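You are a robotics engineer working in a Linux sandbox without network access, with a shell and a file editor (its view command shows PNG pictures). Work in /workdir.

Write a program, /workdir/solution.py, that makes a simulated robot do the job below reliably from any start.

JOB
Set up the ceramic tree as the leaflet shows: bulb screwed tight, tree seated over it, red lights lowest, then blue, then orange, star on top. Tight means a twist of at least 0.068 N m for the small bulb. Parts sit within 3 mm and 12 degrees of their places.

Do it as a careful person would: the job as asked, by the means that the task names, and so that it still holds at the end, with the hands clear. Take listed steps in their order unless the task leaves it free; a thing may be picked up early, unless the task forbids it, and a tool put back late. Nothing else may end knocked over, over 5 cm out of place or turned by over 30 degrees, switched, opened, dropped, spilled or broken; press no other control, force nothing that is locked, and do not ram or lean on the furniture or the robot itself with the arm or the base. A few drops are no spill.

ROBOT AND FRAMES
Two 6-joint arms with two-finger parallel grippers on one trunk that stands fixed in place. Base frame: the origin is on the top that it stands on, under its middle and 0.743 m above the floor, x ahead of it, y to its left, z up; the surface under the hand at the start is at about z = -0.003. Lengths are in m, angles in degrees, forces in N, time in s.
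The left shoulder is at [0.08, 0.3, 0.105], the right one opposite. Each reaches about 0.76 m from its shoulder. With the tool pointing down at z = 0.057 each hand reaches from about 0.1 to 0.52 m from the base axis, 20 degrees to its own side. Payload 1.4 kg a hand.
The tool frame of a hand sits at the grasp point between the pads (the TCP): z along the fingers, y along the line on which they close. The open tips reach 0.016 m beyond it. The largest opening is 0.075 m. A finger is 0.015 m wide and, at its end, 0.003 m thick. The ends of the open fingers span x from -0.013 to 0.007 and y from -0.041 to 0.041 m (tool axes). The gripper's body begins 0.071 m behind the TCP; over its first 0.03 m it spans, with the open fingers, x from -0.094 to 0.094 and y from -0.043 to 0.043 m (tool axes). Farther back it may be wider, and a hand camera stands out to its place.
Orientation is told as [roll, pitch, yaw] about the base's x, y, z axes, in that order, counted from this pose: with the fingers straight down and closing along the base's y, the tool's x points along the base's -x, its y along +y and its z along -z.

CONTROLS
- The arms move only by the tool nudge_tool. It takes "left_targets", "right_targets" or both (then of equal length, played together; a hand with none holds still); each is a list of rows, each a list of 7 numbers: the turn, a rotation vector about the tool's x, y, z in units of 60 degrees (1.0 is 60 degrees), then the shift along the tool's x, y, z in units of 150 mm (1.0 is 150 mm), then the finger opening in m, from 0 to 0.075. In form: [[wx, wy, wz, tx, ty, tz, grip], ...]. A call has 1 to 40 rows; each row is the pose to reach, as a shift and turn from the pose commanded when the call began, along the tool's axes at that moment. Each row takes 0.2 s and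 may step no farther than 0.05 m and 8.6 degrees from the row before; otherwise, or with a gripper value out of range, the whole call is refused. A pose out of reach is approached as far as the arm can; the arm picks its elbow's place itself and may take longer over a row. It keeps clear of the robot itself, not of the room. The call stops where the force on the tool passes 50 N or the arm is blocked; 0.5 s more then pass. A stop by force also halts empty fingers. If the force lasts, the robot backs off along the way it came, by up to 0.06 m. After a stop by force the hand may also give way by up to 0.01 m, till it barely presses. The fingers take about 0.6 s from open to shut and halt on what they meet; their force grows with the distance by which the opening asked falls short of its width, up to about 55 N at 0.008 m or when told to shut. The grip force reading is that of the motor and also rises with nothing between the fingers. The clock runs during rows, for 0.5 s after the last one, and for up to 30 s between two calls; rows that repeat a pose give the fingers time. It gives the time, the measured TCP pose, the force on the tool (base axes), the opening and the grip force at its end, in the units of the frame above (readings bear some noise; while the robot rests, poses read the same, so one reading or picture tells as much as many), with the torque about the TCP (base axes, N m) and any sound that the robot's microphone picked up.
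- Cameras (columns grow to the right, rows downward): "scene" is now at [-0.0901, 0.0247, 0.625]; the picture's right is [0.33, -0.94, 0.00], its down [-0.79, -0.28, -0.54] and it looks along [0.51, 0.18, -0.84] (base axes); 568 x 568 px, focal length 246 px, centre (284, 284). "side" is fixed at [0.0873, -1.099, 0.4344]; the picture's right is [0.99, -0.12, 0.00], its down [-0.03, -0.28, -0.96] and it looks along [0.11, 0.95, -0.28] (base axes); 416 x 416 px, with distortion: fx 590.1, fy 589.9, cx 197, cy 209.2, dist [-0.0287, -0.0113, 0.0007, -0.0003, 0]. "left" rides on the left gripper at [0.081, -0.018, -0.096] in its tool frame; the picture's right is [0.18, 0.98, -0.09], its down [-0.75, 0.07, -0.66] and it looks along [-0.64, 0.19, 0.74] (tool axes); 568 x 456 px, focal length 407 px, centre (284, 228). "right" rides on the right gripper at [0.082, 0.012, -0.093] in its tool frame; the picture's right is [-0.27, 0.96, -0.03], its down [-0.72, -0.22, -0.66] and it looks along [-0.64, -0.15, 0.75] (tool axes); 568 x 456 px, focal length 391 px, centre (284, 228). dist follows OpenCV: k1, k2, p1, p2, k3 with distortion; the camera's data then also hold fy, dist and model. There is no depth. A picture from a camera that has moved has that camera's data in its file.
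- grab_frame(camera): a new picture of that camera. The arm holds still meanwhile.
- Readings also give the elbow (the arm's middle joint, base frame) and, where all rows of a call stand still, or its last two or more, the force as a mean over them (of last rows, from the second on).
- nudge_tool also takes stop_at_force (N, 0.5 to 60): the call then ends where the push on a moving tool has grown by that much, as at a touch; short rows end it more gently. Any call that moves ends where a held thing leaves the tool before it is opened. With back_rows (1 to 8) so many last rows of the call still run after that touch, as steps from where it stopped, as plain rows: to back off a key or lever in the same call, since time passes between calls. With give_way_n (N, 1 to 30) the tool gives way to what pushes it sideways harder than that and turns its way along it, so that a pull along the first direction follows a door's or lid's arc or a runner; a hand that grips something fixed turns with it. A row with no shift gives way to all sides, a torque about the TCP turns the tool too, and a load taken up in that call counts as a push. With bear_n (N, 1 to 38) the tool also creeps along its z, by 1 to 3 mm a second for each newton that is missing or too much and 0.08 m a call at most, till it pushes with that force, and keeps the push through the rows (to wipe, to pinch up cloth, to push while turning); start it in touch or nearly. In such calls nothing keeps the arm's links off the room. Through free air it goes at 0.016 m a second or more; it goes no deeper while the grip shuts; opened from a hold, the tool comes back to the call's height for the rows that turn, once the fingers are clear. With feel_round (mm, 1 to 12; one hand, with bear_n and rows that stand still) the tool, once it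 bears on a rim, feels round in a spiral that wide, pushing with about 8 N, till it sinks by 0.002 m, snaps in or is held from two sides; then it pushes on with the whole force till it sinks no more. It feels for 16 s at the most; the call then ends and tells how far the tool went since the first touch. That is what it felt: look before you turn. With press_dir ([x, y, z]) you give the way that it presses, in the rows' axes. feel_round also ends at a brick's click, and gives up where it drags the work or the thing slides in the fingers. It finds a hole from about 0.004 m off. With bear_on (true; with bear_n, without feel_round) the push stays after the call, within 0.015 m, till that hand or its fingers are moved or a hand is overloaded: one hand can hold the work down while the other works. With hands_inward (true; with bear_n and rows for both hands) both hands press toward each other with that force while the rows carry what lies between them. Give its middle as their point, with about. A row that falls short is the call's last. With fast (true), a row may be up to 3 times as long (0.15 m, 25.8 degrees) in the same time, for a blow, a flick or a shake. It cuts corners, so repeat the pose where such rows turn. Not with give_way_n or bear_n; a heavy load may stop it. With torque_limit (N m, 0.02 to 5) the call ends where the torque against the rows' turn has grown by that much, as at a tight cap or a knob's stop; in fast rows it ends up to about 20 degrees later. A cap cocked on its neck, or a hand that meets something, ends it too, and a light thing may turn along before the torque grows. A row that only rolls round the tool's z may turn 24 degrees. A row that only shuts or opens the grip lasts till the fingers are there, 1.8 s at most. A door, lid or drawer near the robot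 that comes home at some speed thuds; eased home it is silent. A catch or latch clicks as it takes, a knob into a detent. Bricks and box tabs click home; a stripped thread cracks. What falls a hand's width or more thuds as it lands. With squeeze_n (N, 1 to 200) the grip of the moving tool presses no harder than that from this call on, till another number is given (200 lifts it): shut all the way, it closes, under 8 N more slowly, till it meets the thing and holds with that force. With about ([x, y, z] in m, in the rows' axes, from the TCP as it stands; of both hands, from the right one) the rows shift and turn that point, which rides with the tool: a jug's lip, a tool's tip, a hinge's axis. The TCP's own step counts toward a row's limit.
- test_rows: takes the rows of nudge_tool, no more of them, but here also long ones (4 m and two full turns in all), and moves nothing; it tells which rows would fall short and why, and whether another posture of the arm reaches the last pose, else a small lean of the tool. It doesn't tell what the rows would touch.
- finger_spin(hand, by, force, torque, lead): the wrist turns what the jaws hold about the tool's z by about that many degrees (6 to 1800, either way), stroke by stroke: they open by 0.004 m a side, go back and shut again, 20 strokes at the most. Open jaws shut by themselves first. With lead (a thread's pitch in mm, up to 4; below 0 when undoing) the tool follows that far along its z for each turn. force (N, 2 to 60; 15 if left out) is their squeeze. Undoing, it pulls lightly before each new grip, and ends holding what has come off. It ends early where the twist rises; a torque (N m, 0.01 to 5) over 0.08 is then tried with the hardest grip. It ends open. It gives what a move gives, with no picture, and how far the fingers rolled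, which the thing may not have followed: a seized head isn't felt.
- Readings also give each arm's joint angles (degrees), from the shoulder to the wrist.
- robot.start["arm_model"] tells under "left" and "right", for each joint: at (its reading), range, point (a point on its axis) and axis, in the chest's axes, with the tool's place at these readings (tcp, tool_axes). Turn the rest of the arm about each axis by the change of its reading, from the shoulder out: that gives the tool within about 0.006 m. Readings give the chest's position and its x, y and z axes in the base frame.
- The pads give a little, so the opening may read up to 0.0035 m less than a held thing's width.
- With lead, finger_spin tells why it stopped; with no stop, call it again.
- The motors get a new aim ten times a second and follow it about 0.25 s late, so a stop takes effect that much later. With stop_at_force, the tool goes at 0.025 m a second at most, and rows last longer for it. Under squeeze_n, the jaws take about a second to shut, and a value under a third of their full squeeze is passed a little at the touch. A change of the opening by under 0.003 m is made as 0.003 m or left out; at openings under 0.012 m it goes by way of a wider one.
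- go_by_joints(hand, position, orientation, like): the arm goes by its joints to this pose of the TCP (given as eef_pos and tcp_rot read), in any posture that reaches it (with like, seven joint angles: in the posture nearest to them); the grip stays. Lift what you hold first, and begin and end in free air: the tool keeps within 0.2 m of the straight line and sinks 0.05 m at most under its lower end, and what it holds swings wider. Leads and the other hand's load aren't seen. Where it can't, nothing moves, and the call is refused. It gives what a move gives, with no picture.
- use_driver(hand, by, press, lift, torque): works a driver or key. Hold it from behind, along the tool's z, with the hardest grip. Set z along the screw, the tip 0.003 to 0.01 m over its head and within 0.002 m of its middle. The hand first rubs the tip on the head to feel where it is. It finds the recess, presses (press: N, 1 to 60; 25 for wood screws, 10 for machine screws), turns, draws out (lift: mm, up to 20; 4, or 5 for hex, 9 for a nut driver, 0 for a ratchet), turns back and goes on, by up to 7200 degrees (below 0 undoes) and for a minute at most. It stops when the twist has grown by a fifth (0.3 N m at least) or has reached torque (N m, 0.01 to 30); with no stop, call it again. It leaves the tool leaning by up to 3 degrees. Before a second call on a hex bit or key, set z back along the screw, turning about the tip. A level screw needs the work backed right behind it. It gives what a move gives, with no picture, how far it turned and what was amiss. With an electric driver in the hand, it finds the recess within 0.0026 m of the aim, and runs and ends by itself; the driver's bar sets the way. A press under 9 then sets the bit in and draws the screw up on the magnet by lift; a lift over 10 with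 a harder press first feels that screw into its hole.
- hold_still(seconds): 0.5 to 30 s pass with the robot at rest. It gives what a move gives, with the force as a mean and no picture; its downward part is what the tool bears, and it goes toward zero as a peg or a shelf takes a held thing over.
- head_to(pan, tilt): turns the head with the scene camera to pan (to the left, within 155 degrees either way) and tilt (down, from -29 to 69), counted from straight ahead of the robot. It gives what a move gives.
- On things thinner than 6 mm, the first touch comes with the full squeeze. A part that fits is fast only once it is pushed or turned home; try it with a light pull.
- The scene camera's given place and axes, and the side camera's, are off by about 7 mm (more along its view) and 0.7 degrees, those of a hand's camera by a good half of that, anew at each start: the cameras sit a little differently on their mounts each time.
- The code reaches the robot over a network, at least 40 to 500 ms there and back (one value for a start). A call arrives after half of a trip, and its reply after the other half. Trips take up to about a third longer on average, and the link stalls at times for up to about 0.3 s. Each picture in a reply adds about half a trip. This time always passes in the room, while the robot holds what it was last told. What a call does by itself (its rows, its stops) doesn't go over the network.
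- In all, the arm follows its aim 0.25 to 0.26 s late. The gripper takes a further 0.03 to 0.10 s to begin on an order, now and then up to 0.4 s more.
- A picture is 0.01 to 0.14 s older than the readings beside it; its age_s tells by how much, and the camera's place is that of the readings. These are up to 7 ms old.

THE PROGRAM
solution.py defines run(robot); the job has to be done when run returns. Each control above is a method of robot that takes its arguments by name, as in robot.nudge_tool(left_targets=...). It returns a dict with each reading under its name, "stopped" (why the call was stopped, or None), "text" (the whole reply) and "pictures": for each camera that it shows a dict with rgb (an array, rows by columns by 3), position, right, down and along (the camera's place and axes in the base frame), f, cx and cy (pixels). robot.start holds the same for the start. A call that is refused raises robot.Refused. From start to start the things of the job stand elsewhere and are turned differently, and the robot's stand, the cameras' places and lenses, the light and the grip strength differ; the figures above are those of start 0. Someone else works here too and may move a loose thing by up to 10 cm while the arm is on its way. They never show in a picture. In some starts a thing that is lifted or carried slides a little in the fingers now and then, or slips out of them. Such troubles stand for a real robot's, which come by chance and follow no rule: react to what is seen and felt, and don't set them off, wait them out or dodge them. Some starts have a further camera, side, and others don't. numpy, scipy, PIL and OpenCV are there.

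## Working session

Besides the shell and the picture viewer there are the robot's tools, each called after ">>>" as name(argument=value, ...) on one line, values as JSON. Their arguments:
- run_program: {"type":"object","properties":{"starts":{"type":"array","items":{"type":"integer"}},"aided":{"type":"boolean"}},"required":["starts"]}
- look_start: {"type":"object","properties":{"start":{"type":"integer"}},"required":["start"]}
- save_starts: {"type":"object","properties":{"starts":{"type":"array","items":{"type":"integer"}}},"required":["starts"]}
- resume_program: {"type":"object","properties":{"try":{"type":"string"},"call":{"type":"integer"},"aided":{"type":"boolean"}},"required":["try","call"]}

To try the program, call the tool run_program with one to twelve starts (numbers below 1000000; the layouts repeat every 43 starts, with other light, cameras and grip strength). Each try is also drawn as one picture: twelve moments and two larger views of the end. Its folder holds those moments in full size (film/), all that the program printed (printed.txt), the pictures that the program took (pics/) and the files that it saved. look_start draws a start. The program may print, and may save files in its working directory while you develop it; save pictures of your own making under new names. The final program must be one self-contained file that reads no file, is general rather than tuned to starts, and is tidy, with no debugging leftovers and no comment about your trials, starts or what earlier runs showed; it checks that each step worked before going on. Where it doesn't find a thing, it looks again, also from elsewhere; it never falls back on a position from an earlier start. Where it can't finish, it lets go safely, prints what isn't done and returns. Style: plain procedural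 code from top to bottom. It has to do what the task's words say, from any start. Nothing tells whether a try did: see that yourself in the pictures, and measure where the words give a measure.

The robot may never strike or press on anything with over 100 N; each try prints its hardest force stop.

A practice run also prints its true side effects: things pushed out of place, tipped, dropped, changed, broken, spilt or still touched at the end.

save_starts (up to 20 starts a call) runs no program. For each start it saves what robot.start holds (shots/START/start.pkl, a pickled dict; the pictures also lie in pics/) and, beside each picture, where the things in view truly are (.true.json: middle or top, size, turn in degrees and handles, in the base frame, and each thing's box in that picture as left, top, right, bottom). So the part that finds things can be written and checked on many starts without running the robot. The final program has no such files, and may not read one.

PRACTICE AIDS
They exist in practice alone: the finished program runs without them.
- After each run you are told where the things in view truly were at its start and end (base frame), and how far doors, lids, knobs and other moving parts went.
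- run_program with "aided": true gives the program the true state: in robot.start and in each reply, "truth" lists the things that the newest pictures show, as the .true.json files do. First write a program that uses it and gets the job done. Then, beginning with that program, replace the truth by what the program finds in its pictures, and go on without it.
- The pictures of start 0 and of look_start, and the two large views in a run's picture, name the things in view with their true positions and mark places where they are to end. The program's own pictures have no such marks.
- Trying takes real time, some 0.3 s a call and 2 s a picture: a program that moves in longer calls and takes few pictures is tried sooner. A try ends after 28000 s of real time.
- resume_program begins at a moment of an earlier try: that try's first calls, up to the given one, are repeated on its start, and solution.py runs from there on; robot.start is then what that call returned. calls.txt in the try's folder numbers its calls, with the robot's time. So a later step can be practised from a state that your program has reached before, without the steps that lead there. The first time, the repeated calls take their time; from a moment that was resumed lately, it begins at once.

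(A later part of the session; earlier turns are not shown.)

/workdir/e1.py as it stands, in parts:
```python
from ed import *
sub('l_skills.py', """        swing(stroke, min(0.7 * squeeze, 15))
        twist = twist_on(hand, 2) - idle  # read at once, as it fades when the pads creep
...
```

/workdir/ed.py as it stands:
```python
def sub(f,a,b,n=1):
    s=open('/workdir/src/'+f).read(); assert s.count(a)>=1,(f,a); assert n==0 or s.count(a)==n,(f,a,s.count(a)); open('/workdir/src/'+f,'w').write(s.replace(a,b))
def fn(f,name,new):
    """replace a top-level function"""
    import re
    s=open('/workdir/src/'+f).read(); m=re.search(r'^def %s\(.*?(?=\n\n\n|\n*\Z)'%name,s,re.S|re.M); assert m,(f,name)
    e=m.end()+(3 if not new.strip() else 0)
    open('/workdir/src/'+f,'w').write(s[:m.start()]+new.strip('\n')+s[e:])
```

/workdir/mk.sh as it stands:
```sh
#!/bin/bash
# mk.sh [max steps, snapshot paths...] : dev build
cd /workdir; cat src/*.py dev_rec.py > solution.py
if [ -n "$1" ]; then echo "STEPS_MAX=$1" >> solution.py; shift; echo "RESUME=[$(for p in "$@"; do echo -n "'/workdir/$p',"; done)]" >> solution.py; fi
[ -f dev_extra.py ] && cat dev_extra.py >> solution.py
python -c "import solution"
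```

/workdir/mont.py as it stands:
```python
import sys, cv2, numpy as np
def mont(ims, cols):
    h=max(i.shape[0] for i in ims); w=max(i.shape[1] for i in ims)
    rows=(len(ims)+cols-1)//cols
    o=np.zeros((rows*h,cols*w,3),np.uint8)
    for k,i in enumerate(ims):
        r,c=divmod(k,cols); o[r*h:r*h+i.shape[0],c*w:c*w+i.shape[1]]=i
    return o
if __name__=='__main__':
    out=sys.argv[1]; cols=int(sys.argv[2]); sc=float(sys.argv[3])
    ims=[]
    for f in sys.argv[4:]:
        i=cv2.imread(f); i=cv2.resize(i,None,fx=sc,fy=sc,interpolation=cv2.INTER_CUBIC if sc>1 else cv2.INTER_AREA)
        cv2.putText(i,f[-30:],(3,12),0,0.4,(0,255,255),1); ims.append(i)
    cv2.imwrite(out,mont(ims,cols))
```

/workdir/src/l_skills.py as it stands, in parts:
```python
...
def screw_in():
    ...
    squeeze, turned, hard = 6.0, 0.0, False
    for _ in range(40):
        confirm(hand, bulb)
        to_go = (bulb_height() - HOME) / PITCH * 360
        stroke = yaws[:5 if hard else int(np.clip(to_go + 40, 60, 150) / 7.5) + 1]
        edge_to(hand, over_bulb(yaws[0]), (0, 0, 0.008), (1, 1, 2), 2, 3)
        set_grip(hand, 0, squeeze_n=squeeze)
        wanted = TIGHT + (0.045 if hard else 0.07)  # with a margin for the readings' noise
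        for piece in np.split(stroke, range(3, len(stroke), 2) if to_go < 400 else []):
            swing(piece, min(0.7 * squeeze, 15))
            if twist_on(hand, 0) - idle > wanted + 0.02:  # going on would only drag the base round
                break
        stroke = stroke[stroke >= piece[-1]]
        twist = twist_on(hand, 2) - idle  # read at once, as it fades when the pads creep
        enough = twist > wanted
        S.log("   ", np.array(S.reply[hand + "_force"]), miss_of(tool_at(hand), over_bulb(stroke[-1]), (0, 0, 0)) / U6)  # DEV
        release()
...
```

```bash
cd /workdir && ls -la runs/*/rec.bin 2>/dev/null | wc -l; grep -c ' pull ' runs/02[5-8]*/log.txt | grep -v ':0'; grep -h -B1 -A2 ' pull ' runs/02[5-8]*/log.txt | cut -c1-140; R=runs/028_start105; python mont.py view/a.png 3 0.6 $R/v206.jpg $R/v207.jpg $R/v208.jpg $R/v209.jpg $R/v210.jpg $R/v211.jpg; sed -n 674,690p $R/calls.txt | tr '\n' ';'
```

```text
4
runs/025_start11/log.txt:2
runs/025_start14/log.txt:5
runs/025_start16/log.txt:1
runs/025_start17/log.txt:2
runs/025_start2/log.txt:1
runs/025_start23/log.txt:3
runs/025_start4/log.txt:3
runs/025_start6/log.txt:7
runs/025_start7/log.txt:2
runs/026_start0/log.txt:2
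runs/026_start17/log.txt:5
runs/026_start18/log.txt:1
runs/026_start19/log.txt:2
runs/026_start20/log.txt:7
runs/026_start25/log.txt:2
runs/026_start26/log.txt:3
runs/026_start27/log.txt:1
runs/026_start29/log.txt:3
runs/027_start44/log.txt:1
runs/027_start45/log.txt:3
runs/027_start47/log.txt:1
runs/027_start48/log.txt:2
runs/027_start51/log.txt:3
runs/027_start55/log.txt:2
runs/027_start56/log.txt:6
runs/027_start58/log.txt:5
runs/027_start64/log.txt:3
runs/027_start67/log.txt:9
runs/027_start71/log.txt:1
runs/028_start100/log.txt:9
runs/028_start102/log.txt:1
runs/028_start103/log.txt:4
runs/028_start104/log.txt:2
runs/028_start105/log.txt:4
runs/028_start106/log.txt:9
runs/028_start86/log.txt:3
runs/028_start89/log.txt:6
runs/028_start92/log.txt:6
runs/028_start93/log.txt:3
runs/028_start96/log.txt:7
runs/028_start97/log.txt:1
759 1302s p237   width 11.5 11.9 force 16.4
764 1314s p238 pull [1.1,0.3,0.5,-0.3,-0.3,0.1]
776 1327s p245   bring orange 15 [0.3,-0.5,-0.2] slip [0.5,0.5,0.3,0.1,0.1,-0.4] [1.3,0.5,1.3] 
779 1330s p247   bring orange 8 [0.1,0.2,0.9] slip [0.6,0.5,0.3,0.1,0.1,-0.4] [0.1,2.0,0.8] 
--
854 1440s p277 move orange 48 right ('orange', 2) cost 1.87 lean -40
856 1446s p277 pull [1.3,0.0,0.4,-0.8,1.5,1.1]
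866 1459s p281 take orange 48 miss [0.0,0.1,-0.1,-0.8,0.2,0.4]
867 1463s p281   width 11.3 11.9 force 19.9
--
26 50s p11 settle tree left 57
27 54s p11 pull [-0.9,0.7,-1.7,-0.6,-0.7,0.3]
31 60s p12 settle board right -89
33 65s p13 settle board right -89
--
390 654s p120 move red 52 left ('red', 2) cost 0.669 lean 10
393 666s p120 pull [1.1,0.1,1.2,-1.7,0.5,0.0]
403 677s p124 take red 52 miss [-0.2,0.2,-0.1,0.0,0.9,-0.3]
404 679s p124   width 12.5 12.9 force 20.1
--
798 1254s p267   width 12.5 12.9 force 20.9
804 1268s p268 pull [-0.3,-0.3,0.9,-0.5,1.3,-1.9]
816 1277s p275   bring orange 15 [0.3,0.0,3.3] slip [0.3,0.4,0.0,0.0,-0.2,-0.2] [2.6,2.1,1.0] 
821 1281s p277   bring orange 15 [0.4,1.8,1.0] slip [0.3,0.4,0.0,-0.0,-0.3,-0.2] [-0.3,-0.4,-0.1] 
--
902 1395s p310 move orange 66 left ('orange', 0) cost 1.93 lean 60
904 1401s p310 pull [-1.2,-0.5,-1.2,-0.1,-0.2,0.2]
919 1418s p314 take orange 66 miss [0.2,0.9,-1.1,-0.0,-0.0,-0.5]
920 1421s p314   width 12.5 12.9 force 19.8
--
983 1504s p342 SNAP next
991 1525s p344 pull [-1.1,-0.2,-0.3,0.8,-0.6,0.1]
996 1534s p346 inspect 4 []
996 1534s p346 SNAP next
--
33 76s p13 leaflet moved [2.8,4.0,-2.0] bottles [[57.6,-1.0,4.2],[-1.7,79.2,2.0],[-2.7,63.0,3.4],[13.3,70.7,2.0]]
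34 81s p13 pull [-1.1,-0.6,0.1,0.6,-0.1,-0.8]
55 130s p21 found star 23 0 [True, True] [383.2,13.5,-3.7] tilt 1
55 130s p21 found red 24 5.62 [True, True] [205.2,103.5,-8.5] tilt 1
--
1413 2163s p252 move red 50 left ('red', 2) cost 1.76 lean 20
1416 2173s p252 pull [-1.1,-0.0,0.6,1.0,-0.5,0.3]
1427 2189s p256 take red 50 miss [0.1,0.3,-0.8,0.2,0.5,-0.1]
1428 2192s p256   width 12.2 12.5 force 21
--
1462 2241s p267 SNAP next
1465 2249s p267 pull [-1.3,-0.3,0.8,-0.9,-0.7,-1.8]
1473 2267s p270 check_on red 50 0 3
1473 2267s p270 lost red 50
--
290 521s p91 move red 64 right ('red', 2) cost 0.858 lean 10
292 535s p91 pull [0.9,0.1,0.2,-0.8,1.4,0.9]
301 547s p95 take red 64 miss [-0.1,0.1,-0.3,0.1,0.2,0.1]
302 549s p95   width 11.7 12.3 force 19.4
--
130 225s p47 SNAP next
133 233s p47 pull [-1.4,-0.1,0.8,-1.3,-1.7,-0.9]
157 270s p50     [1.9,-1.3,6.2] [0.6,-0.5,1.6,-0.1,-0.1,-0.4]
160 273s p51 stroke 150 squeeze 6 twist 0.025 idle 0.02 height 34.9
--
806 1242s p265 move orange 58 right ('orange', 3) cost 1.74 lean -40
808 1251s p265 pull [1.2,0.1,-0.6,-0.1,0.3,1.0]
821 1268s p269 take orange 58 miss [0.3,-0.5,1.6,0.4,-1.1,-0.2]
822 1270s p269   width 11.4 11.9 force 25.1
--
862 1319s p289 move orange 44 left ('orange', 0) cost 3.11 lean 20
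865 1327s p289 pull [-1.1,-0.1,0.8,-1.0,-0.5,0.4]
878 1342s p293 take orange 44 miss [-0.1,0.3,-0.3,0.4,-0.8,-0.2]
879 1344s p293   width 11.4 11.9 force 16.4
--
27 50s p12 settle board left -97
31 63s p12 pull [1.1,0.7,0.6,0.2,-0.5,0.2]
33 64s p13 settle board right -95
33 64s p13 leaflet moved [3.2,-1.5,0.4] bottles [[23.0,50.0,2.0],[30.4,59.7,2.7]]
--
781 1269s p221 move orange 77 left ('orange', 2) cost 0.894 lean -30
783 1283s p221 pull [1.6,0.2,-1.5,1.3,1.2,-0.0]
796 1300s p225 take orange 77 miss [-1.1,-0.3,0.1,0.6,1.2,-0.1]
797 1303s p225   width 11.2 11.9 force 17.5
--
985 1587s p313 SNAP next
991 1606s p315 pull [1.4,0.1,0.6,-1.0,0.4,1.1]
994 1611s p316 inspect 3 []
994 1611s p316 SNAP next
--
26 46s p11 settle tree left 78
27 50s p11 pull [1.3,0.4,-1.0,1.0,1.8,1.1]
30 55s p12 settle board right -93
32 59s p13 settle board right -93
32 59s p13 leaflet moved [-5.8,-2.7,2.7] bottles [[19.5,67.2,2.7]]
40 79s p16 pull [-1.7,0.4,-0.2,0.0,-1.8,0.0]
52 99s p21 found star 30 0 [True, True] [341.7,-123.6,2.9] tilt 3
52 99s p21 found red 31 9.52 [True, True] [234.3,-197.9,-1.8] tilt 1
--
54 109s p22 move bulb 48 left ('bulb', 0) cost 0.226 lean 0
58 122s p22 pull [0.3,1.7,-2.7,1.5,-0.1,-0.2]
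68 131s p26 take bulb 48 miss [-0.6,0.5,-0.3,0.4,-0.1,-0.0]
69 134s p26   width 20.3 21.8 force 13.5
--
588 868s p182   width 11.7 12.2 force 19.5
594 884s p183 pull [0.3,0.5,0.2,-2.1,-1.2,2.1]
605 891s p190   bring blue 15 [0.1,-0.4,0.9] slip [0.1,-0.7,0.2,1.5,-0.1,-0.1] [0.4,-1.4,2.1] 
609 894s p192   bring blue 8 [-0.2,0.6,0.0] slip [0.0,-0.6,0.2,1.5,-0.1,-0.1] [0.4,0.1,1.3] 
--
670 977s p220 move orange 52 left ('orange', 1) cost 1.06 lean -40
673 989s p220 pull [-1.3,-0.3,0.7,0.3,-0.2,0.4]
684 1001s p224 take orange 52 miss [0.0,0.9,-0.4,0.2,-0.4,-0.6]
685 1004s p224   width 11.7 12.2 force 18.9
--
755 1093s p254 SNAP next
759 1104s p255 pull [-1.1,-0.2,1.1,-1.1,-0.2,0.1]
763 1111s p256 check_on blue 39 2 2
763 1111s p256 move orange 51 left ('orange', 0) cost 2.8 lean -40
--
811 1175s p276 move star 30 right ('star', 0) cost 0.2 lean -50
814 1183s p276 pull [1.8,0.1,-0.6,-1.0,0.8,0.0]
826 1199s p280 take star 30 miss [0.2,-0.6,0.2,0.5,-1.8,-0.9]
827 1202s p280   width 11.4 11.4 force 23.3
--
369 618s p122 move red 67 right ('red', 0) cost 1.79 lean -40
371 624s p122 pull [-1.0,0.0,-1.3,0.8,-1.0,0.1]
382 638s p126 take red 67 miss [-0.0,0.7,0.5,0.4,0.2,-0.3]
383 641s p126   width 11.9 12.2 force 23.4
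--
754 1178s p286 move star 28 left ('star', 0) cost 0.16 lean -40
757 1186s p286 pull [-1.0,0.3,0.6,-1.2,-1.2,-0.6]
770 1202s p290 take star 28 miss [-0.4,-0.3,-0.4,0.5,0.7,-0.2]
771 1204s p290   width 11.6 11.4 force 20.2
--
773 1203s p278 move orange 39 right ('orange', 3) cost 1.23 lean -30
775 1209s p278 pull [1.0,-0.2,0.8,-1.0,1.3,0.9]
787 1222s p282 take orange 39 miss [0.7,0.2,-0.1,-0.2,0.3,-0.1]
788 1224s p282   width 12.6 13.1 force 18
--
849 1309s p310 SNAP next
853 1320s p311 pull [-0.1,1.2,-1.2,1.9,-1.4,-1.9]
862 1336s p314 inspect 4 []
862 1336s p314 SNAP next
--
290 523s p91 move red 27 left ('red', 1) cost 0.758 lean 10
293 537s p91 pull [-1.8,0.1,-1.2,1.4,-2.2,-0.8]
306 555s p95 take red 27 miss [0.3,0.5,0.2,-0.6,0.6,-0.5]
307 557s p95   width 12 12.5 force 19.2
--
341 609s p111 move red 26 right ('red', 3) cost 0.853 lean -40
343 620s p111 pull [1.1,0.2,-0.8,-1.4,0.4,1.0]
355 638s p115 take red 26 miss [-0.5,0.5,0.1,-0.1,-1.3,-0.4]
356 641s p115   width 12 12.5 force 20.5
--
434 762s p150 move red 68 left ('red', 0) cost 4.37 lean 0
437 771s p150 pull [-1.1,-0.1,0.1,0.8,-0.1,-0.8]
449 788s p154 take red 68 miss [0.1,-0.1,-0.2,-0.2,-0.8,-0.5]
450 790s p154   width 12 12.5 force 20.5
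--
810 1359s p297 move orange 53 right None cost 6.33 lean -110
812 1374s p297 pull [1.0,-0.4,-0.4,-0.8,-0.1,-0.4]
826 1391s p301 take orange 53 miss [0.0,0.5,0.3,1.3,-0.4,0.3]
827 1394s p301   width 12 12.5 force 19.8
--
927 1545s p338 SNAP next
932 1559s p339 pull [-1.1,-0.7,1.5,-1.5,-0.2,-0.7]
939 1577s p341 inspect 3 []
939 1577s p341 SNAP next
--
465 744s p159   width 11.2 11.8 force 20.2
473 759s p162 pull [-1.0,0.2,0.8,1.1,-1.5,-1.8]
480 764s p165   bring blue 15 [0.4,0.3,3.2] slip [-0.0,0.2,0.1,0.8,0.1,-0.1] [1.4,2.8,0.9] 
484 767s p167   bring blue 15 [-0.1,-0.5,-0.7] slip [-0.0,0.2,0.1,0.8,0.1,-0.3] [1.6,3.7,1.1] 
--
30 65s p13 leaflet moved [4.2,-2.8,2.1] bottles [[42.8,55.2,3.4],[12.6,50.7,2.0],[10.3,47.2,2.0],[14.0,57.3,3.4]]
31 70s p13 pull [-1.0,-0.1,-0.7,-1.0,-1.1,-0.8]
51 113s p21 found star 17 0 [True, True] [327.8,-150.4,-0.5] tilt 0
51 113s p21 found red 18 3.26 [True, True] [236.4,-60.0,-0.5] tilt 0
--
639 1213s p224 SNAP next
640 1220s p224 pull [1.3,-0.3,-0.5,-1.2,0.5,0.9]
647 1236s p226 check_on red 21 2 2
647 1236s p226 move orange 30 left ('orange', 1) cost 1.17 lean -30
--
16 23s p7 SNAP next
17 27s p7 pull [-1.7,-0.0,0.7,-0.5,0.2,-2.4]
19 28s p8 settle base left 40
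21 33s p9 settle base left 40
--
30 53s p13 leaflet moved [1.9,-1.1,-3.0] bottles [[63.8,-27.9,3.4],[34.1,61.0,2.7],[69.6,-30.5,3.4],[38.6,68.4,2.0],[44.4,73.0,2.0]]
38 73s p16 pull [1.2,-0.1,0.7,-1.0,0.6,0.9]
50 95s p21 found star 32 0 [True, True] [404.8,-114.0,-4.5] tilt 0
50 95s p21 found red 34 1.82 [True, True] [337.5,-39.4,-4.7] tilt 1
--
225 390s p60 settle tree left 38
227 397s p60 pull [1.0,0.6,0.2,0.4,1.0,0.1]
229 398s p61 settle tree left 38
229 398s p61 move tree 1 left ('tree', 0) cost 1.27 lean -50
--
576 876s p193 move blue 38 left ('blue', 1) cost 2.35 lean -40
579 885s p193 pull [2.5,0.0,0.7,-1.0,3.5,0.2]
588 896s p197 take blue 38 miss [0.6,0.4,0.4,0.7,-0.3,0.0]
589 898s p197   width 12.2 12.8 force 17.2
--
726 1106s p244   width 12.2 12.8 force 17.3
731 1118s p245 pull [0.9,-0.3,0.7,1.4,1.1,2.0]
739 1126s p248   bring orange 15 [2.9,1.9,1.0] slip [-0.0,0.4,0.7,0.9,0.2,-0.5] [0.2,-0.6,0.7] 
742 1129s p249   bring orange 15 [-0.4,-0.5,-0.7] slip [-0.0,0.5,0.9,0.9,0.3,-0.5] [0.2,0.0,-1.2] 
--
858 1294s p299 move orange 42 right ('orange', 1) cost 2.76 lean -70
860 1300s p299 pull [-1.1,-0.1,-0.7,-0.8,-0.5,0.3]
874 1315s p303 take orange 42 miss [-1.1,0.4,-0.6,-0.0,0.3,0.3]
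875 1317s p303   width 12.2 12.8 force 16
--
1098 1622s p377   width 12.2 11.9 force 21.4
1103 1632s p378 pull [1.7,0.4,0.2,1.5,0.9,0.9]
1115 1646s p383   bring star 15 [0.3,1.0,-0.6] slip [-1.5,-0.1,-3.1,-0.2,2.3,1.2] [1.0,1.3,2.0] 
1118 1648s p385   bring star 8 [0.4,0.7,0.9] slip [-1.5,-0.1,-3.1,-0.1,2.4,1.3] [1.1,-1.2,1.5] 
--
470 769s p150 SNAP next
472 779s p150 pull [-1.1,-0.2,0.8,-1.1,-1.3,0.5]
478 790s p152 check_on blue 74 2 2
478 790s p152 SNAP next
--
516 850s p164 move blue 38 right ('blue', 3) cost 1.29 lean 10
518 858s p164 pull [1.8,0.1,-1.0,-1.3,1.0,1.1]
528 870s p168 take blue 38 miss [-0.1,-0.1,0.0,-0.2,0.3,-0.7]
529 873s p168   width 11.2 12 force 20.4
--
20 34s p9 settle base left -12
21 38s p9 pull [1.0,-0.5,0.9,0.7,-0.6,1.3]
42 85s p16 find_big tree 0.593 [256.7,363.6]
44 91s p17 settle tree left 30
--
274 527s p77 move tree 1 left ('tree', 0) cost 1.16 lean -40
276 533s p77 pull [-1.1,0.1,0.8,-1.0,-1.3,-0.8]
285 542s p81 take tree 1 miss [-0.2,0.7,0.5,0.1,-0.2,0.2]
286 544s p81   width 22.6 22.2 force 43.2
--
893 1548s p315   width 12.7 13.2 force 17.8
903 1570s p318 pull [-0.5,-0.2,0.9,-0.2,1.3,-2.1]
910 1576s p321   bring orange 15 [-0.8,0.1,2.1] slip [-0.0,-0.5,-0.6,0.5,0.1,0.4] [-0.1,-1.6,0.6] 
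914 1580s p323   bring orange 15 [0.1,-0.8,0.1] slip [-0.0,-0.6,-0.5,1.0,0.0,0.2] [-1.4,2.5,0.4] 
--
285 570s p89 move red 39 left ('red', 0) cost 0.829 lean 10
287 585s p89 pull [-1.3,0.4,-0.5,0.6,-0.2,-0.9]
298 600s p93 take red 39 miss [-0.2,0.5,-0.2,0.9,0.3,-0.1]
299 604s p93   width 12.5 12.9 force 16.6
--
447 710s p155 move blue 48 left ('blue', 1) cost 0.783 lean 0
450 724s p155 pull [1.0,0.5,-1.0,1.1,1.5,0.0]
462 737s p159 take blue 48 miss [0.5,-0.7,-0.1,0.8,-0.7,0.1]
463 739s p159   width 11.2 11.6 force 23.8
--
648 1000s p233 move orange 54 left ('orange', 2) cost 0.911 lean -30
650 1008s p233 pull [-0.1,2.3,-3.3,0.6,0.8,0.8]
659 1015s p237 take orange 54 miss [-0.1,0.2,0.6,0.2,-0.2,0.2]
660 1018s p237   width 11 11.6 force 26.3
--
809 1236s p297 SNAP next
810 1240s p297 pull [1.1,0.2,-0.9,-1.1,0.2,0.9]
811 1241s p297   0 base [277.5,180.0,17.8] tilt 0 yaw 16
811 1241s p297   1 tree [278.1,179.2,112.2] tilt 0 yaw -74
--
521 858s p176   width 11.5 12 force 20.2
530 874s p179 pull [-1.4,1.3,0.4,1.6,-1.3,-2.1]
536 878s p182   bring blue 15 [-0.0,-0.0,0.2] slip [-0.2,-0.1,0.2,0.6,0.6,0.5] [-3.0,-3.0,-1.2] 
539 881s p184   bring blue 8 [-0.4,-0.2,-0.4] slip [-0.2,-0.1,0.2,0.6,0.6,0.8] [-0.4,-1.8,-0.6] 
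--
195 349s p53 settle base left 7
196 355s p53 pull [1.5,-0.1,-0.3,-1.4,1.7,0.9]
199 360s p54 settle base right 8
199 360s p54 move tree 1 right ('tree', 0) cost 0.16 lean -40
--
250 418s p76 move red 44 right ('red', 0) cost 1.01 lean 10
252 430s p76 pull [1.1,0.1,-1.2,-0.7,0.3,-0.5]
262 441s p80 take red 44 miss [-0.3,-0.2,0.1,-0.3,0.4,0.2]
263 443s p80   width 11.9 12.4 force 20.1
--
843 1284s p307 SNAP next
850 1309s p309 pull [-1.0,0.5,0.2,-1.0,-1.8,0.5]
857 1324s p311 inspect 4 []
857 1324s p311 SNAP next
--
681 1205s p243 SNAP next
686 1220s p244 pull [1.0,0.1,-0.9,-1.0,-0.1,-0.4]
690 1227s p245 check_on blue 37 2 2
690 1227s p245 move orange 42 left ('orange', 0) cost 1.45 lean 10
--
702 1173s p248   width 12.6 13.1 force 16.7
711 1190s p251 pull [-0.7,-0.8,1.1,-0.8,1.4,-2.4]
718 1195s p254   bring orange 15 [0.3,-0.7,1.8] slip [-0.2,1.0,0.0,1.6,0.1,0.2] [2.0,1.7,0.8] 
722 1199s p256   bring orange 15 [0.7,-0.5,-1.4] slip [-0.2,1.1,0.0,1.6,0.1,0.0] [0.3,1.5,0.0] 
--
930 1507s p339 SNAP next
934 1519s p340 pull [-0.4,1.3,-1.7,2.0,-1.0,-1.2]
936 1520s p341 inspect 2 []
936 1520s p341 SNAP next
--
31 64s p13 leaflet moved [5.6,0.1,-3.0] bottles [[47.5,75.7,2.0]]
39 82s p16 pull [1.0,-0.0,-0.8,-0.8,1.3,-0.5]
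52 108s p21 found star 31 0 [True, True] [305.2,-88.8,-5.0] tilt 1
52 108s p21 found red 32 9.92 [True, True] [300.6,35.1,-9.4] tilt 0
--
334 572s p110 move red 55 left ('red', 0) cost 1.12 lean 10
337 582s p110 pull [-1.2,-0.2,1.1,0.3,-0.7,0.0]
352 604s p114 take red 55 miss [-0.5,-0.2,-0.1,0.7,1.1,-0.0]
353 606s p114   width 12.1 12.5 force 18.8
--
502 826s p170   width 12.1 12.5 force 18.2
510 840s p173 pull [1.4,0.1,0.5,0.9,1.5,0.8]
517 846s p176   bring blue 15 [-0.6,0.4,4.5] slip [0.2,0.5,0.2,1.2,-0.4,0.1] [0.7,0.6,-1.0] 
522 850s p178   bring blue 15 [0.7,0.2,0.3] slip [0.2,0.5,0.2,1.3,-0.4,-0.1] [-1.0,0.1,-1.2] 
--
352 599s p108 move red 46 left ('red', 0) cost 1.16 lean 10
355 614s p108 pull [-1.2,0.2,-1.3,1.3,-0.5,0.4]
366 625s p112 take red 46 miss [-0.3,0.6,0.3,0.8,0.0,-0.2]
367 628s p112   width 12.1 12.5 force 19.3
--
607 966s p206 SNAP next
609 972s p206 pull [1.1,0.0,0.8,-1.1,0.1,-0.2]
615 984s p208 check_on red 85 2 2
621 998s p210 check_on red 111 2 2
--
119 270s p42 lost board 2
121 277s p42 pull [-1.2,-0.2,0.8,-1.0,-1.1,0.4]
124 279s p43 find_big board 0.792 [277.8,-133.9]
127 287s p44 settle board left -110
--
521 862s p156 settle base left 4
522 866s p156 pull [1.1,-0.1,-0.7,1.1,1.3,0.8]
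< truncated lines 369-398 >
...9 666s p146 pull [-1.0,-0.2,0.9,-1.4,-1.2,-0.9]
440 679s p150 take red 75 miss [0.0,0.6,-0.3,-1.7,-1.0,0.1]
441 681s p150   width 11.6 12.1 force 22.6
--
468 719s p164 move blue 77 left ('blue', 2) cost 0.753 lean 0
471 734s p164 pull [-1.8,-0.4,-0.7,1.2,-1.6,-1.1]
482 747s p168 take blue 77 miss [-0.6,0.4,0.5,0.5,0.3,0.0]
483 749s p168   width 11.6 12.1 force 20.2
--
650 987s p233 move orange 79 left ('orange', 2) cost 1.38 lean -10
655 1005s p233 pull [-1.0,0.8,0.2,-0.5,-0.7,-0.1]
664 1011s p237 take orange 79 miss [-0.2,0.4,0.1,-0.2,0.7,-0.2]
665 1014s p237   width 11.6 12.1 force 20.2
--
800 1190s p295 SNAP next
804 1201s p296 pull [1.0,0.5,0.4,-1.4,1.7,-0.4]
808 1207s p297 inspect 2 []
808 1207s p297 SNAP next
--
29 66s p13 leaflet moved [6.1,0.6,-3.9] bottles [[58.1,-9.6,5.0],[1.3,73.9,4.2],[-1.3,73.3,2.0]]
37 86s p16 pull [-1.5,-0.2,-0.3,0.2,-1.2,-0.1]
51 118s p21 found star 34 0 [True, True] [371.2,62.4,-6.0] tilt 0
51 118s p21 found red 35 2.62 [True, True] [290.9,1.8,-6.1] tilt 0
--
141 332s p48 SNAP next
144 345s p48 pull [-1.4,0.1,0.6,0.8,-1.3,-0.9]
167 388s p51     [-3.2,0.4,2.9] [0.7,-0.2,3.1,0.1,0.0,-0.1]
170 391s p52 stroke 113 squeeze 6 twist 0.0133 idle 0.0167 height 36.4
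--
846 1699s p297 SNAP next
851 1716s p298 pull [-1.2,0.0,0.8,0.7,-0.4,-0.9]
868 1770s p302 inspect 5 []
868 1770s p302 SNAP next
--
107 231s p39 check_on red 89 2 2
109 237s p39 pull [-1.7,-0.1,-0.6,0.8,-0.8,0.4]
132 274s p42     [1.8,-1.2,7.2] [0.1,-0.1,0.9,0.2,0.2,-0.3]
135 276s p43 stroke 150 squeeze 6 twist -0.0111 idle 0.0211 height 35.4
--
319 569s p101 move red 32 left ('red', 0) cost 1.26 lean 10
321 579s p101 pull [-1.0,-0.1,-0.7,1.3,-0.1,0.6]
335 596s p105 take red 32 miss [0.9,-0.1,-0.3,0.7,-0.7,0.5]
336 598s p105   width 12.6 12.7 force 19.4
--
357 627s p113 move red 66 right ('red', 2) cost 2.49 lean -40
359 635s p113 pull [1.4,-0.1,-0.5,-1.2,0.6,0.9]
371 650s p117 take red 66 miss [-0.7,-0.4,-0.3,-0.3,-0.5,-0.4]
372 653s p117   width 12.2 12.7 force 19.7
--
689 1146s p234 SNAP next
692 1154s p234 pull [1.3,-0.3,-0.9,1.5,1.2,-0.2]
701 1176s p237 check_on blue 36 0 3
701 1176s p237 lost blue 36
734 1258s p249 pull [-1.2,0.0,-0.8,-1.2,-1.4,-0.8]
791 1411s p267 found blue 111 0 [True, None, None, None, True, None] [443.2,-32.4,-1.4] tilt 88
791 1411s p267 move blue 67 right None cost 6.73 lean -120
--
1008 1790s p346   width 12.2 12.6 force 20
1017 1808s p349 pull [1.0,-0.0,0.9,-1.5,0.2,1.3]
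1022 1810s p352   bring orange 15 [0.3,-0.3,-0.2] slip [-0.0,0.8,-0.2,1.4,-0.1,0.4] [0.4,0.0,1.0] 
1025 1813s p354   bring orange 8 [0.5,0.2,-0.6] slip [-0.0,0.8,-0.2,1.4,-0.1,0.5] [-0.5,1.0,1.6] 
--
1083 1901s p380 push orange 105 right [53.6,22.2,0.0]
1085 1924s p380 pull [1.2,-0.1,-0.0,-1.2,0.6,-0.3]
1088 1930s p381 TROUBLE the orange is not seen where it was
1088 1930s p381 SNAP next
--
1377 2412s p488   width 45.4 44.9 force 17.4
1386 2431s p491 pull [0.4,0.3,0.0,-1.0,-1.1,2.1]
1391 2433s p494   bring star 15 [0.1,0.4,-0.6] slip [0.6,-1.4,-0.2,-1.5,-0.5,-1.1] [0.3,-1.5,1.1] 
1396 2439s p496   bring star 8 [-0.6,-0.1,1.7] slip [0.6,-1.5,-0.2,-1.5,-0.5,-1.0] [0.7,-1.3,0.9] 
--
1412 2462s p504 SNAP next
1418 2477s p506 pull [2.0,-0.1,-0.8,-1.2,1.0,1.0]
1427 2496s p509 inspect 5 []
1427 2496s p509 SNAP next
--
980 1628s p346 SNAP next
981 1632s p346 pull [1.5,-0.3,1.4,-1.4,1.9,0.6]
988 1643s p349 inspect 3 []
988 1643s p349 SNAP next
--
20 36s p9 settle base left 17
21 42s p9 pull [1.2,-0.3,-0.1,-0.3,-0.7,1.6]
23 43s p10 settle tree left 58
25 48s p11 settle tree left 57
--
51 116s p22 found orange 63 24.8 [True, None, True] [388.2,-141.5,5.4] tilt 92
52 123s p22 pull [-1.6,0.2,-1.8,-0.4,-0.8,-1.0]
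56 130s p23 found blue 64 0 [True, None, None, True] [369.0,-99.2,4.7] tilt 90
56 130s p23 move bulb 58 left ('bulb', 0) cost 0.0587 lean 0
--
424 807s p127 move red 37 right None cost 6.53 lean -100
426 827s p127 pull [1.6,-0.1,0.7,-0.9,0.8,1.0]
436 842s p131 take red 37 miss [0.2,0.7,0.1,0.8,0.6,0.3]
437 844s p131   width 12.4 12.9 force 18.3
--
675 1272s p218   width 12.5 12.9 force 16.7
680 1284s p219 pull [0.9,0.5,0.3,0.5,1.3,2.3]
691 1299s p224   bring blue 15 [-0.3,0.4,0.4] slip [-0.0,-0.5,0.4,-0.4,0.2,-0.5] [-0.4,-0.2,0.5] 
694 1303s p226   bring blue 8 [0.6,-0.4,-0.3] slip [-0.0,-0.5,0.4,-0.4,0.2,-0.5] [-0.1,2.4,0.8] 
--
704 1318s p232 move orange 41 left ('orange', 1) cost 1.13 lean -30
707 1334s p232 pull [-1.5,-0.2,1.0,0.9,-1.9,-0.8]
718 1351s p236 take orange 41 miss [-0.5,0.5,-0.7,0.2,0.5,-0.3]
719 1354s p236   width 12.5 12.9 force 21
--
759 1420s p254 move orange 42 left ('orange', 0) cost 1.27 lean -40
762 1431s p254 pull [-1.2,0.1,-1.0,1.0,-1.4,0.0]
772 1446s p258 take orange 42 miss [0.2,-0.1,-0.0,-1.5,-0.5,0.4]
773 1449s p258   width 12.5 12.9 force 21.1
--
849 1578s p290 SNAP next
851 1586s p290 pull [-1.3,0.3,-0.4,1.3,-0.3,0.1]
857 1599s p292 check_on blue 64 2 2
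857 1599s p292 SNAP next
--
949 1763s p332 SNAP next
950 1769s p332 pull [1.0,-0.4,0.9,-1.3,0.1,-0.6]
958 1786s p334 inspect 2 []
958 1786s p334 SNAP next
960 1793s p334 pull [-1.0,0.2,-0.7,-1.1,-1.8,0.2]
961 1794s p334   0 base [281.3,149.1,20.8] tilt 0 yaw 17
961 1794s p334   1 tree [281.7,148.3,125.7] tilt 0 yaw 16
--
303 478s p92 move red 38 left ('red', 1) cost 0.929 lean 10
306 491s p92 pull [-1.2,-0.2,0.8,0.9,-0.2,0.4]
318 506s p96 take red 38 miss [-0.0,0.1,0.9,-1.3,0.2,-0.3]
319 508s p96   width 12.2 12.6 force 17.3
--
226 405s p55 settle base left 31
227 409s p55 pull [-1.0,-0.3,0.6,0.8,-1.1,-1.5]
229 410s p56 settle base left 32
229 410s p56 move blue 40 left None cost 1.24 lean 80
--
398 671s p125 move red 73 left ('red', 3) cost 1.69 lean 0
401 682s p125 pull [-1.1,-0.3,-0.1,0.8,-1.4,-0.8]
411 694s p129 take red 73 miss [-0.4,0.9,0.0,0.8,0.5,-0.2]
412 697s p129   width 12.1 12.5 force 21
--
651 1087s p220 move orange 42 right ('orange', 2) cost 1.19 lean -40
654 1100s p220 pull [1.4,0.6,0.6,-0.6,1.4,1.7]
662 1108s p224 take orange 42 miss [0.1,-0.3,-0.5,-0.5,0.1,-0.3]
663 1111s p224   width 12 12.5 force 20.9
--
889 1464s p317 SNAP next
891 1471s p317 pull [-1.0,-0.5,1.4,0.4,0.1,-0.8]
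892 1472s p317   0 base [334.6,202.6,17.7] tilt 0 yaw 31
892 1472s p317   1 tree [334.7,201.9,119.3] tilt 0 yaw 31
--
310 511s p95 move red 39 left ('red', 0) cost 1.17 lean 10
313 525s p95 pull [-1.5,0.2,0.6,1.1,-0.9,-0.7]
324 538s p99 take red 39 miss [0.2,0.3,0.0,0.8,0.0,0.1]
325 540s p99   width 11.3 11.8 force 24.4
--
980 1553s p340 SNAP next
982 1562s p340 pull [-1.3,-0.1,0.8,-1.3,-1.5,0.3]
1000 1601s p345 inspect 5 []
1000 1601s p345 SNAP next
--
675 1245s p206 move blue 52 right ('blue', 0) cost 1.13 lean -40
677 1255s p206 pull [1.4,-0.3,1.0,-1.2,0.5,0.9]
688 1270s p210 TROUBLE the blue has moved
688 1270s p210 SNAP next
--
1011 1956s p316   width 12.3 12.7 force 16.3
1020 1977s p319 pull [-1.0,0.3,0.5,0.5,0.4,-0.1]
1026 1980s p322   bring blue 15 [-0.4,-0.5,-0.2] slip [-0.0,-0.3,0.2,1.0,-0.2,-0.3] [0.4,4.2,0.3] 
1030 1984s p324   bring blue 8 [-0.5,0.1,-0.3] slip [0.0,-0.3,0.2,1.0,-0.2,-0.3] [0.6,0.5,-0.6] 
--
1254 2296s p416 move star 30 left ('star', 0) cost 0.16 lean -40
1256 2302s p416 pull [-1.1,-0.2,-0.7,1.0,-0.9,-0.7]
1258 2308s p416 pull [0.1,2.1,-3.2,1.7,-1.1,-0.8]
1270 2319s p420 take star 30 miss [1.3,-2.8,1.1,-1.6,0.2,-0.4]
1271 2321s p420   width 12 11.8 force 21.9
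--
21 38s p9 settle base left 41
22 44s p9 pull [1.0,0.0,0.7,0.3,-0.2,-0.3]
24 45s p10 settle tree left 38
26 49s p11 settle tree left 38
--
32 67s p13 leaflet moved [2.1,-0.1,-2.2] bottles [[63.7,-28.3,3.4],[71.2,-30.7,3.4],[81.4,-37.7,5.0],[37.4,67.2,2.0]]
34 74s p13 pull [-1.2,-0.4,-0.6,-1.0,-0.2,0.1]
52 111s p21 found star 33 0 [True, True] [404.2,-115.1,-4.4] tilt 1
52 111s p21 found red 34 4.29 [True, True] [336.7,-40.8,-4.6] tilt 2
--
57 134s p23 move bulb 55 left ('bulb', 0) cost 0.351 lean 0
60 144s p23 pull [-1.4,-0.5,-0.2,0.6,-0.4,0.3]
73 164s p27 take bulb 55 miss [-0.1,0.9,-0.3,1.0,-0.2,0.4]
74 168s p27   width 21.4 22.8 force 15
--
301 556s p79 move red 34 left ('red', 2) cost 0.96 lean 10
304 573s p79 pull [-1.1,-0.2,0.9,-0.5,-0.0,0.2]
313 586s p83 take red 34 miss [-0.1,-0.8,-0.6,0.4,0.1,0.0]
314 590s p83   width 12.2 12.8 force 16.8
--
409 760s p121 move red 35 right ('red', 3) cost 2.79 lean 50
412 771s p121 pull [0.9,0.2,-0.7,-0.9,0.6,-0.5]
426 795s p125 take red 35 miss [-0.3,-1.0,-0.3,0.1,0.3,0.4]
427 798s p125   width 12.2 12.8 force 15.8
--
455 845s p139 move blue 42 left ('blue', 1) cost 1.17 lean -10
458 862s p139 pull [-1.3,0.8,0.3,0.8,-0.0,-0.6]
472 882s p143 take blue 42 miss [-0.3,0.9,-0.0,0.4,0.5,-0.4]
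473 885s p143   width 12 12.8 force 19
--
669 1225s p221 move orange 43 left ('orange', 1) cost 2.76 lean 60
672 1238s p221 pull [-1.1,0.1,-0.4,0.9,-0.1,0.3]
685 1256s p225 take orange 43 miss [0.5,-2.4,-0.3,0.8,-0.1,0.5]
686 1258s p225   width 12.2 12.7 force 18.4
--
708 1295s p233 move orange 59 right ('orange', 3) cost 5.32 lean -90
711 1316s p233 pull [-1.1,-0.3,-0.2,-1.2,-1.6,0.5]
725 1336s p237 take orange 59 miss [0.4,1.9,-0.4,-0.7,-0.2,0.3]
726 1338s p237   width 12.2 12.7 force 17.9
--
912 1660s p311 SNAP next
914 1668s p311 pull [-1.6,-0.4,0.6,-0.7,-0.6,-0.1]
915 1669s p311   0 base [225.5,177.7,13.5] tilt 0 yaw 43
915 1669s p311   1 tree [225.0,178.2,117.6] tilt 0 yaw -48
--
57 131s p23 move bulb 69 left ('bulb', 0) cost 0.0625 lean 0
59 138s p23 pull [-1.6,0.1,0.6,-1.2,-0.7,-1.2]
70 151s p27 take bulb 69 miss [-0.1,0.0,0.2,0.1,0.3,-0.5]
71 153s p27   width 22.1 23.5 force 13.5
--
813 1286s p277   width 12.4 12.3 force 19.6
817 1295s p278 pull [1.0,0.2,0.2,1.0,0.9,0.8]
826 1305s p283   bring star 15 [-0.0,-0.4,0.2] slip [-0.4,0.1,-0.3,0.5,0.5,-0.6] [0.3,0.7,2.1] 
829 1307s p285   bring star 8 [-0.6,-0.5,-0.2] slip [-0.4,0.1,-0.3,0.6,0.5,-0.6] [0.9,-0.7,1.9] 
--
839 1317s p291 SNAP next
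840 1322s p291 pull [-1.1,-0.2,0.5,-0.9,-1.8,-1.0]
852 1346s p295 inspect 4 []
852 1346s p295 SNAP next
--
33 65s p13 leaflet moved [-0.6,3.9,2.6] bottles [[59.3,26.4,2.0]]
34 70s p13 pull [-1.9,0.1,-0.5,-1.3,-1.1,-1.2]
55 112s p21 found star 28 0 [True, True] [225.5,-168.8,1.0] tilt 0
55 112s p21 found red 29 4.26 [True, True] [217.2,-242.1,-3.0] tilt 4
--
59 131s p23 move bulb 70 left ('bulb', 0) cost 0.0884 lean 0
62 140s p23 pull [-1.0,-0.1,-0.7,-1.3,-0.9,0.6]
73 155s p27 take bulb 70 miss [0.2,0.6,0.6,0.5,-0.3,0.1]
74 158s p27   width 20.2 21.9 force 13
--
672 1161s p237 move blue 58 right ('blue', 2) cost 1.92 lean -40
674 1168s p237 pull [1.4,-0.2,-1.0,-0.9,1.8,0.7]
684 1180s p241 take blue 58 miss [-0.7,-0.3,0.5,0.1,1.0,-0.1]
685 1182s p241   width 11.8 12.2 force 19.7
--
765 1310s p279   width 11.5 12.2 force 18.5
773 1325s p282 pull [-1.4,-0.3,0.8,-1.6,0.1,-1.9]
779 1330s p285   bring orange 15 [0.7,0.2,0.2] slip [-0.2,0.2,-0.0,0.5,1.0,0.4] [-0.2,-0.1,0.6] 
784 1336s p287   bring orange 8 [0.1,-0.2,2.1] slip [-0.3,0.3,0.0,0.6,1.0,0.4] [2.1,2.2,1.1] 
--
915 1526s p341 SNAP next
931 1569s p345 pull [-1.8,0.0,0.9,-1.2,-2.0,-1.0]
935 1577s p346 inspect 5 [36]
938 1587s p347 pull [0.0,0.1,-0.2,-1.0,1.3,-2.2]
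940 1588s p348 check_on blue 36 2 2
940 1588s p348 SNAP next
--
260 454s p78   width 11.6 12.2 force 19
264 463s p79 pull [0.1,2.2,-3.2,1.8,-0.9,-0.4]
275 477s p84   bring red 15 [0.0,0.3,0.4] slip [0.1,0.1,0.2,0.1,-0.4,-0.2] [2.6,2.0,0.6] 
280 483s p86   bring red 8 [0.4,0.7,1.8] slip [0.1,-0.0,0.3,0.1,-0.4,-0.2] [2.2,1.6,-0.3] 
--
290 494s p92 move red 27 right ('red', 2) cost 1.3 lean 10
293 509s p92 pull [1.2,0.1,-0.9,-1.1,0.6,1.0]
306 527s p96 take red 27 miss [1.2,0.2,-0.1,-0.0,-0.1,0.1]
307 529s p96   width 11.6 12.2 force 18.3
--
575 1010s p197 SNAP next
576 1015s p197 pull [1.0,0.1,-0.2,-1.7,1.1,0.6]
582 1029s p199 check_on blue 28 2 2
582 1029s p199 SNAP next
--
666 1154s p235 move orange 52 right ('orange', 2) cost 0.806 lean -30
668 1166s p235 pull [1.1,0.3,0.3,-0.9,1.4,1.0]
678 1178s p239 take orange 52 miss [0.1,-0.4,-0.1,0.1,-0.8,-0.3]
679 1181s p239   width 11.6 12.2 force 19.6
--
829 1451s p293 SNAP next
839 1478s p295 pull [-1.9,0.2,-1.5,0.7,-1.0,0.0]
845 1493s p297 found orange 123 16.1 [True, None, True, None] [229.7,106.2,3.6] tilt 90
845 1493s p297 best push 4.06
--
936 1740s p318 move orange 143 left ('orange', 0) cost 3.39 lean -70
939 1749s p318 pull [-1.6,-0.3,1.3,-1.3,-1.2,-0.9]
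953 1767s p322 take orange 143 miss [0.7,-3.0,-1.4,0.1,-0.2,-0.4]
954 1769s p322   width 11.6 12.2 force 17.7
--
260 462s p76 move red 32 left ('red', 1) cost 1.4 lean -40
263 478s p76 pull [-1.0,0.6,-1.9,1.5,-1.4,-0.8]
274 492s p80 take red 32 miss [0.2,-0.3,0.8,-0.6,-0.8,-0.1]
275 494s p80   width 11.8 12.2 force 22.3
--
392 674s p132 move red 30 left ('red', 3) cost 3.07 lean 0
395 685s p132 pull [-1.2,0.1,-1.2,1.4,-1.4,-1.1]
411 707s p136 take red 30 miss [-0.5,0.2,0.7,0.9,1.1,-0.3]
412 710s p136   width 12 12.2 force 21
--
627 1050s p218 SNAP next
628 1055s p218 pull [1.2,-0.2,0.8,-1.5,1.4,0.7]
634 1066s p220 check_on blue 33 2 2
634 1066s p220 move orange 38 left ('orange', 0) cost 1.35 lean -40
--
24 46s p11 settle tree left 12
26 54s p11 pull [-1.3,0.1,-0.8,0.5,-1.6,0.3]
30 61s p12 settle board right -13
33 68s p13 settle board right -12
--
119 383s p40 move bulb 264 left ('bulb', 0) cost 0.0587 lean 0
122 396s p40 pull [-1.5,-0.5,-0.4,-1.4,-0.8,-0.8]
133 412s p44 take bulb 264 miss [-0.1,-0.6,0.3,0.0,0.8,-0.0]
134 416s p44   width 21.4 23 force 15.4
--
480 1041s p147 move red 126 left None cost 6.76 lean 90
483 1063s p147 pull [-1.7,-0.4,0.8,1.3,-2.1,0.0]
494 1081s p151 take red 126 miss [-0.5,0.8,0.3,0.8,0.2,-0.3]
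495 1083s p151   width 12.8 12.8 force 17.5
--
663 1377s p214 move blue 63 right ('blue', 0) cost 3.83 lean 50
665 1383s p214 pull [-1.1,0.3,0.5,1.0,-1.1,-1.6]
674 1394s p218 take blue 63 miss [-0.8,-0.6,-0.3,-0.1,1.4,-0.1]
675 1398s p218   width 12.2 12.8 force 16.4
--
699 1441s p226 move orange 34 left ('orange', 2) cost 1.06 lean -30
702 1457s p226 pull [-1.1,-0.5,1.1,-1.3,-0.4,-1.1]
716 1478s p230 take orange 34 miss [0.1,-0.4,0.4,0.1,-0.3,-0.2]
717 1481s p230   width 12.2 12.8 force 16.6
--
858 1727s p292 move orange 64 left ('orange', 0) cost 2.91 lean 60
861 1736s p292 pull [-1.3,0.2,-1.4,-0.9,-0.6,0.3]
873 1754s p296 take orange 64 miss [0.3,-0.9,0.1,-0.9,-0.2,-0.1]
874 1758s p296   width 12.2 12.8 force 16.5
--
937 1857s p323 SNAP next
943 1876s p324 pull [-1.0,0.3,1.2,0.4,0.2,-0.7]
948 1886s p326 inspect 3 []
948 1886s p326 SNAP next
--
251 468s p75   width 11.6 12 force 22.8
259 484s p78 pull [-1.0,0.2,0.5,0.8,-0.6,-1.3]
264 488s p81   bring red 15 [0.4,0.5,0.3] slip [0.2,0.4,-0.1,0.5,-0.8,0.0] [0.1,-1.2,1.5] 
268 492s p83   bring red 8 [-0.1,-0.5,-0.1] slip [0.2,0.4,-0.1,0.5,-0.8,0.0] [-0.1,0.3,0.7] 
674 1244.6 s nudge_tool;675 1244.7 s grab_frame;676 1251.2 s nudge_tool;677 1255.4 s nudge_tool;678 1256.2 s go_by_joints;679 1260.8 s nudge_tool;680 1260.8 s grab_frame;681 1263.5 s nudge_tool;682 1263.6 s grab_frame;683 1265.3 s nudge_tool;684 1266.5 s nudge_tool;685 1267.6 s nudge_tool;686 1267.8 s grab_frame;687 1269.6 s nudge_tool;688 1269.7 s grab_frame;689 1272.8 s nudge_tool;690 1274.3 s nudge_tool;
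```

View /workdir/view/a.png

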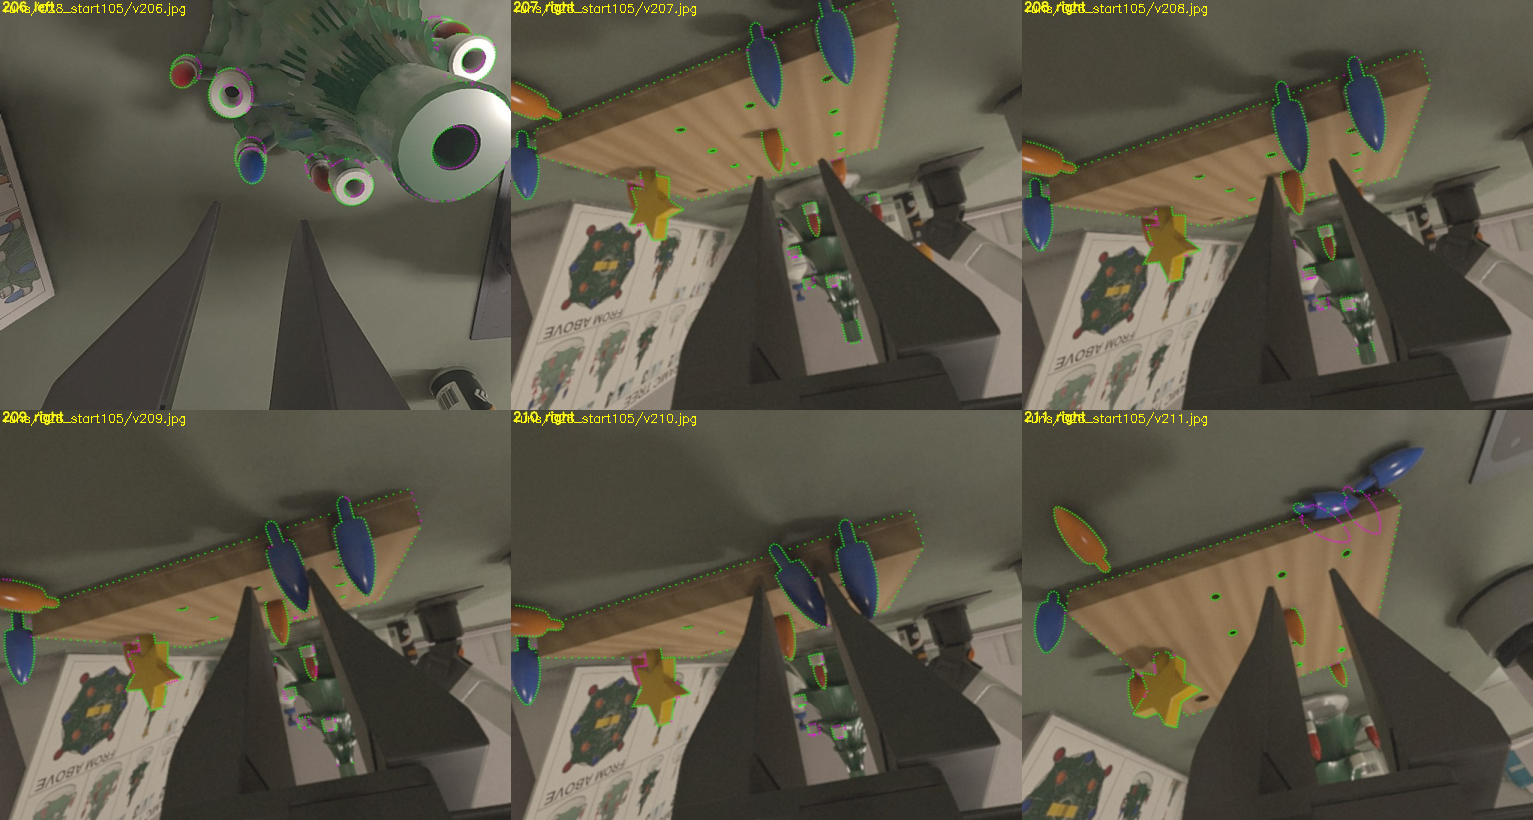

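```bash
cd /workdir && python - <<'EOF'
from ed import *
sub('l_skills.py','range(3, len(stroke), 2) if','range(2, len(stroke)) if')
EOF
./mk.sh; python fin.py; cp -r src src_029
```

```text
tree_guesses unused {'score'}
never read set()
long [] blank 0 lines 2655
```

>>> run_program(starts=[109,110,111,112,113,114,115,130,131,133,141,142])

```text
start 109: the simulator could not run this start; take another

start 110: the simulator could not run this start; take another

start 111: the simulator could not run this start; take another

start 112: the simulator could not run this start; take another

start 113: the simulator could not run this start; take another

start 114: the simulator could not run this start; take another

start 115: the simulator could not run this start; take another

start 130: the simulator could not run this start; take another

start 131: the simulator could not run this start; take another

start 133: the simulator could not run this start; take another

start 141: the simulator could not run this start; take another

start 142: the simulator could not run this start; take another
```

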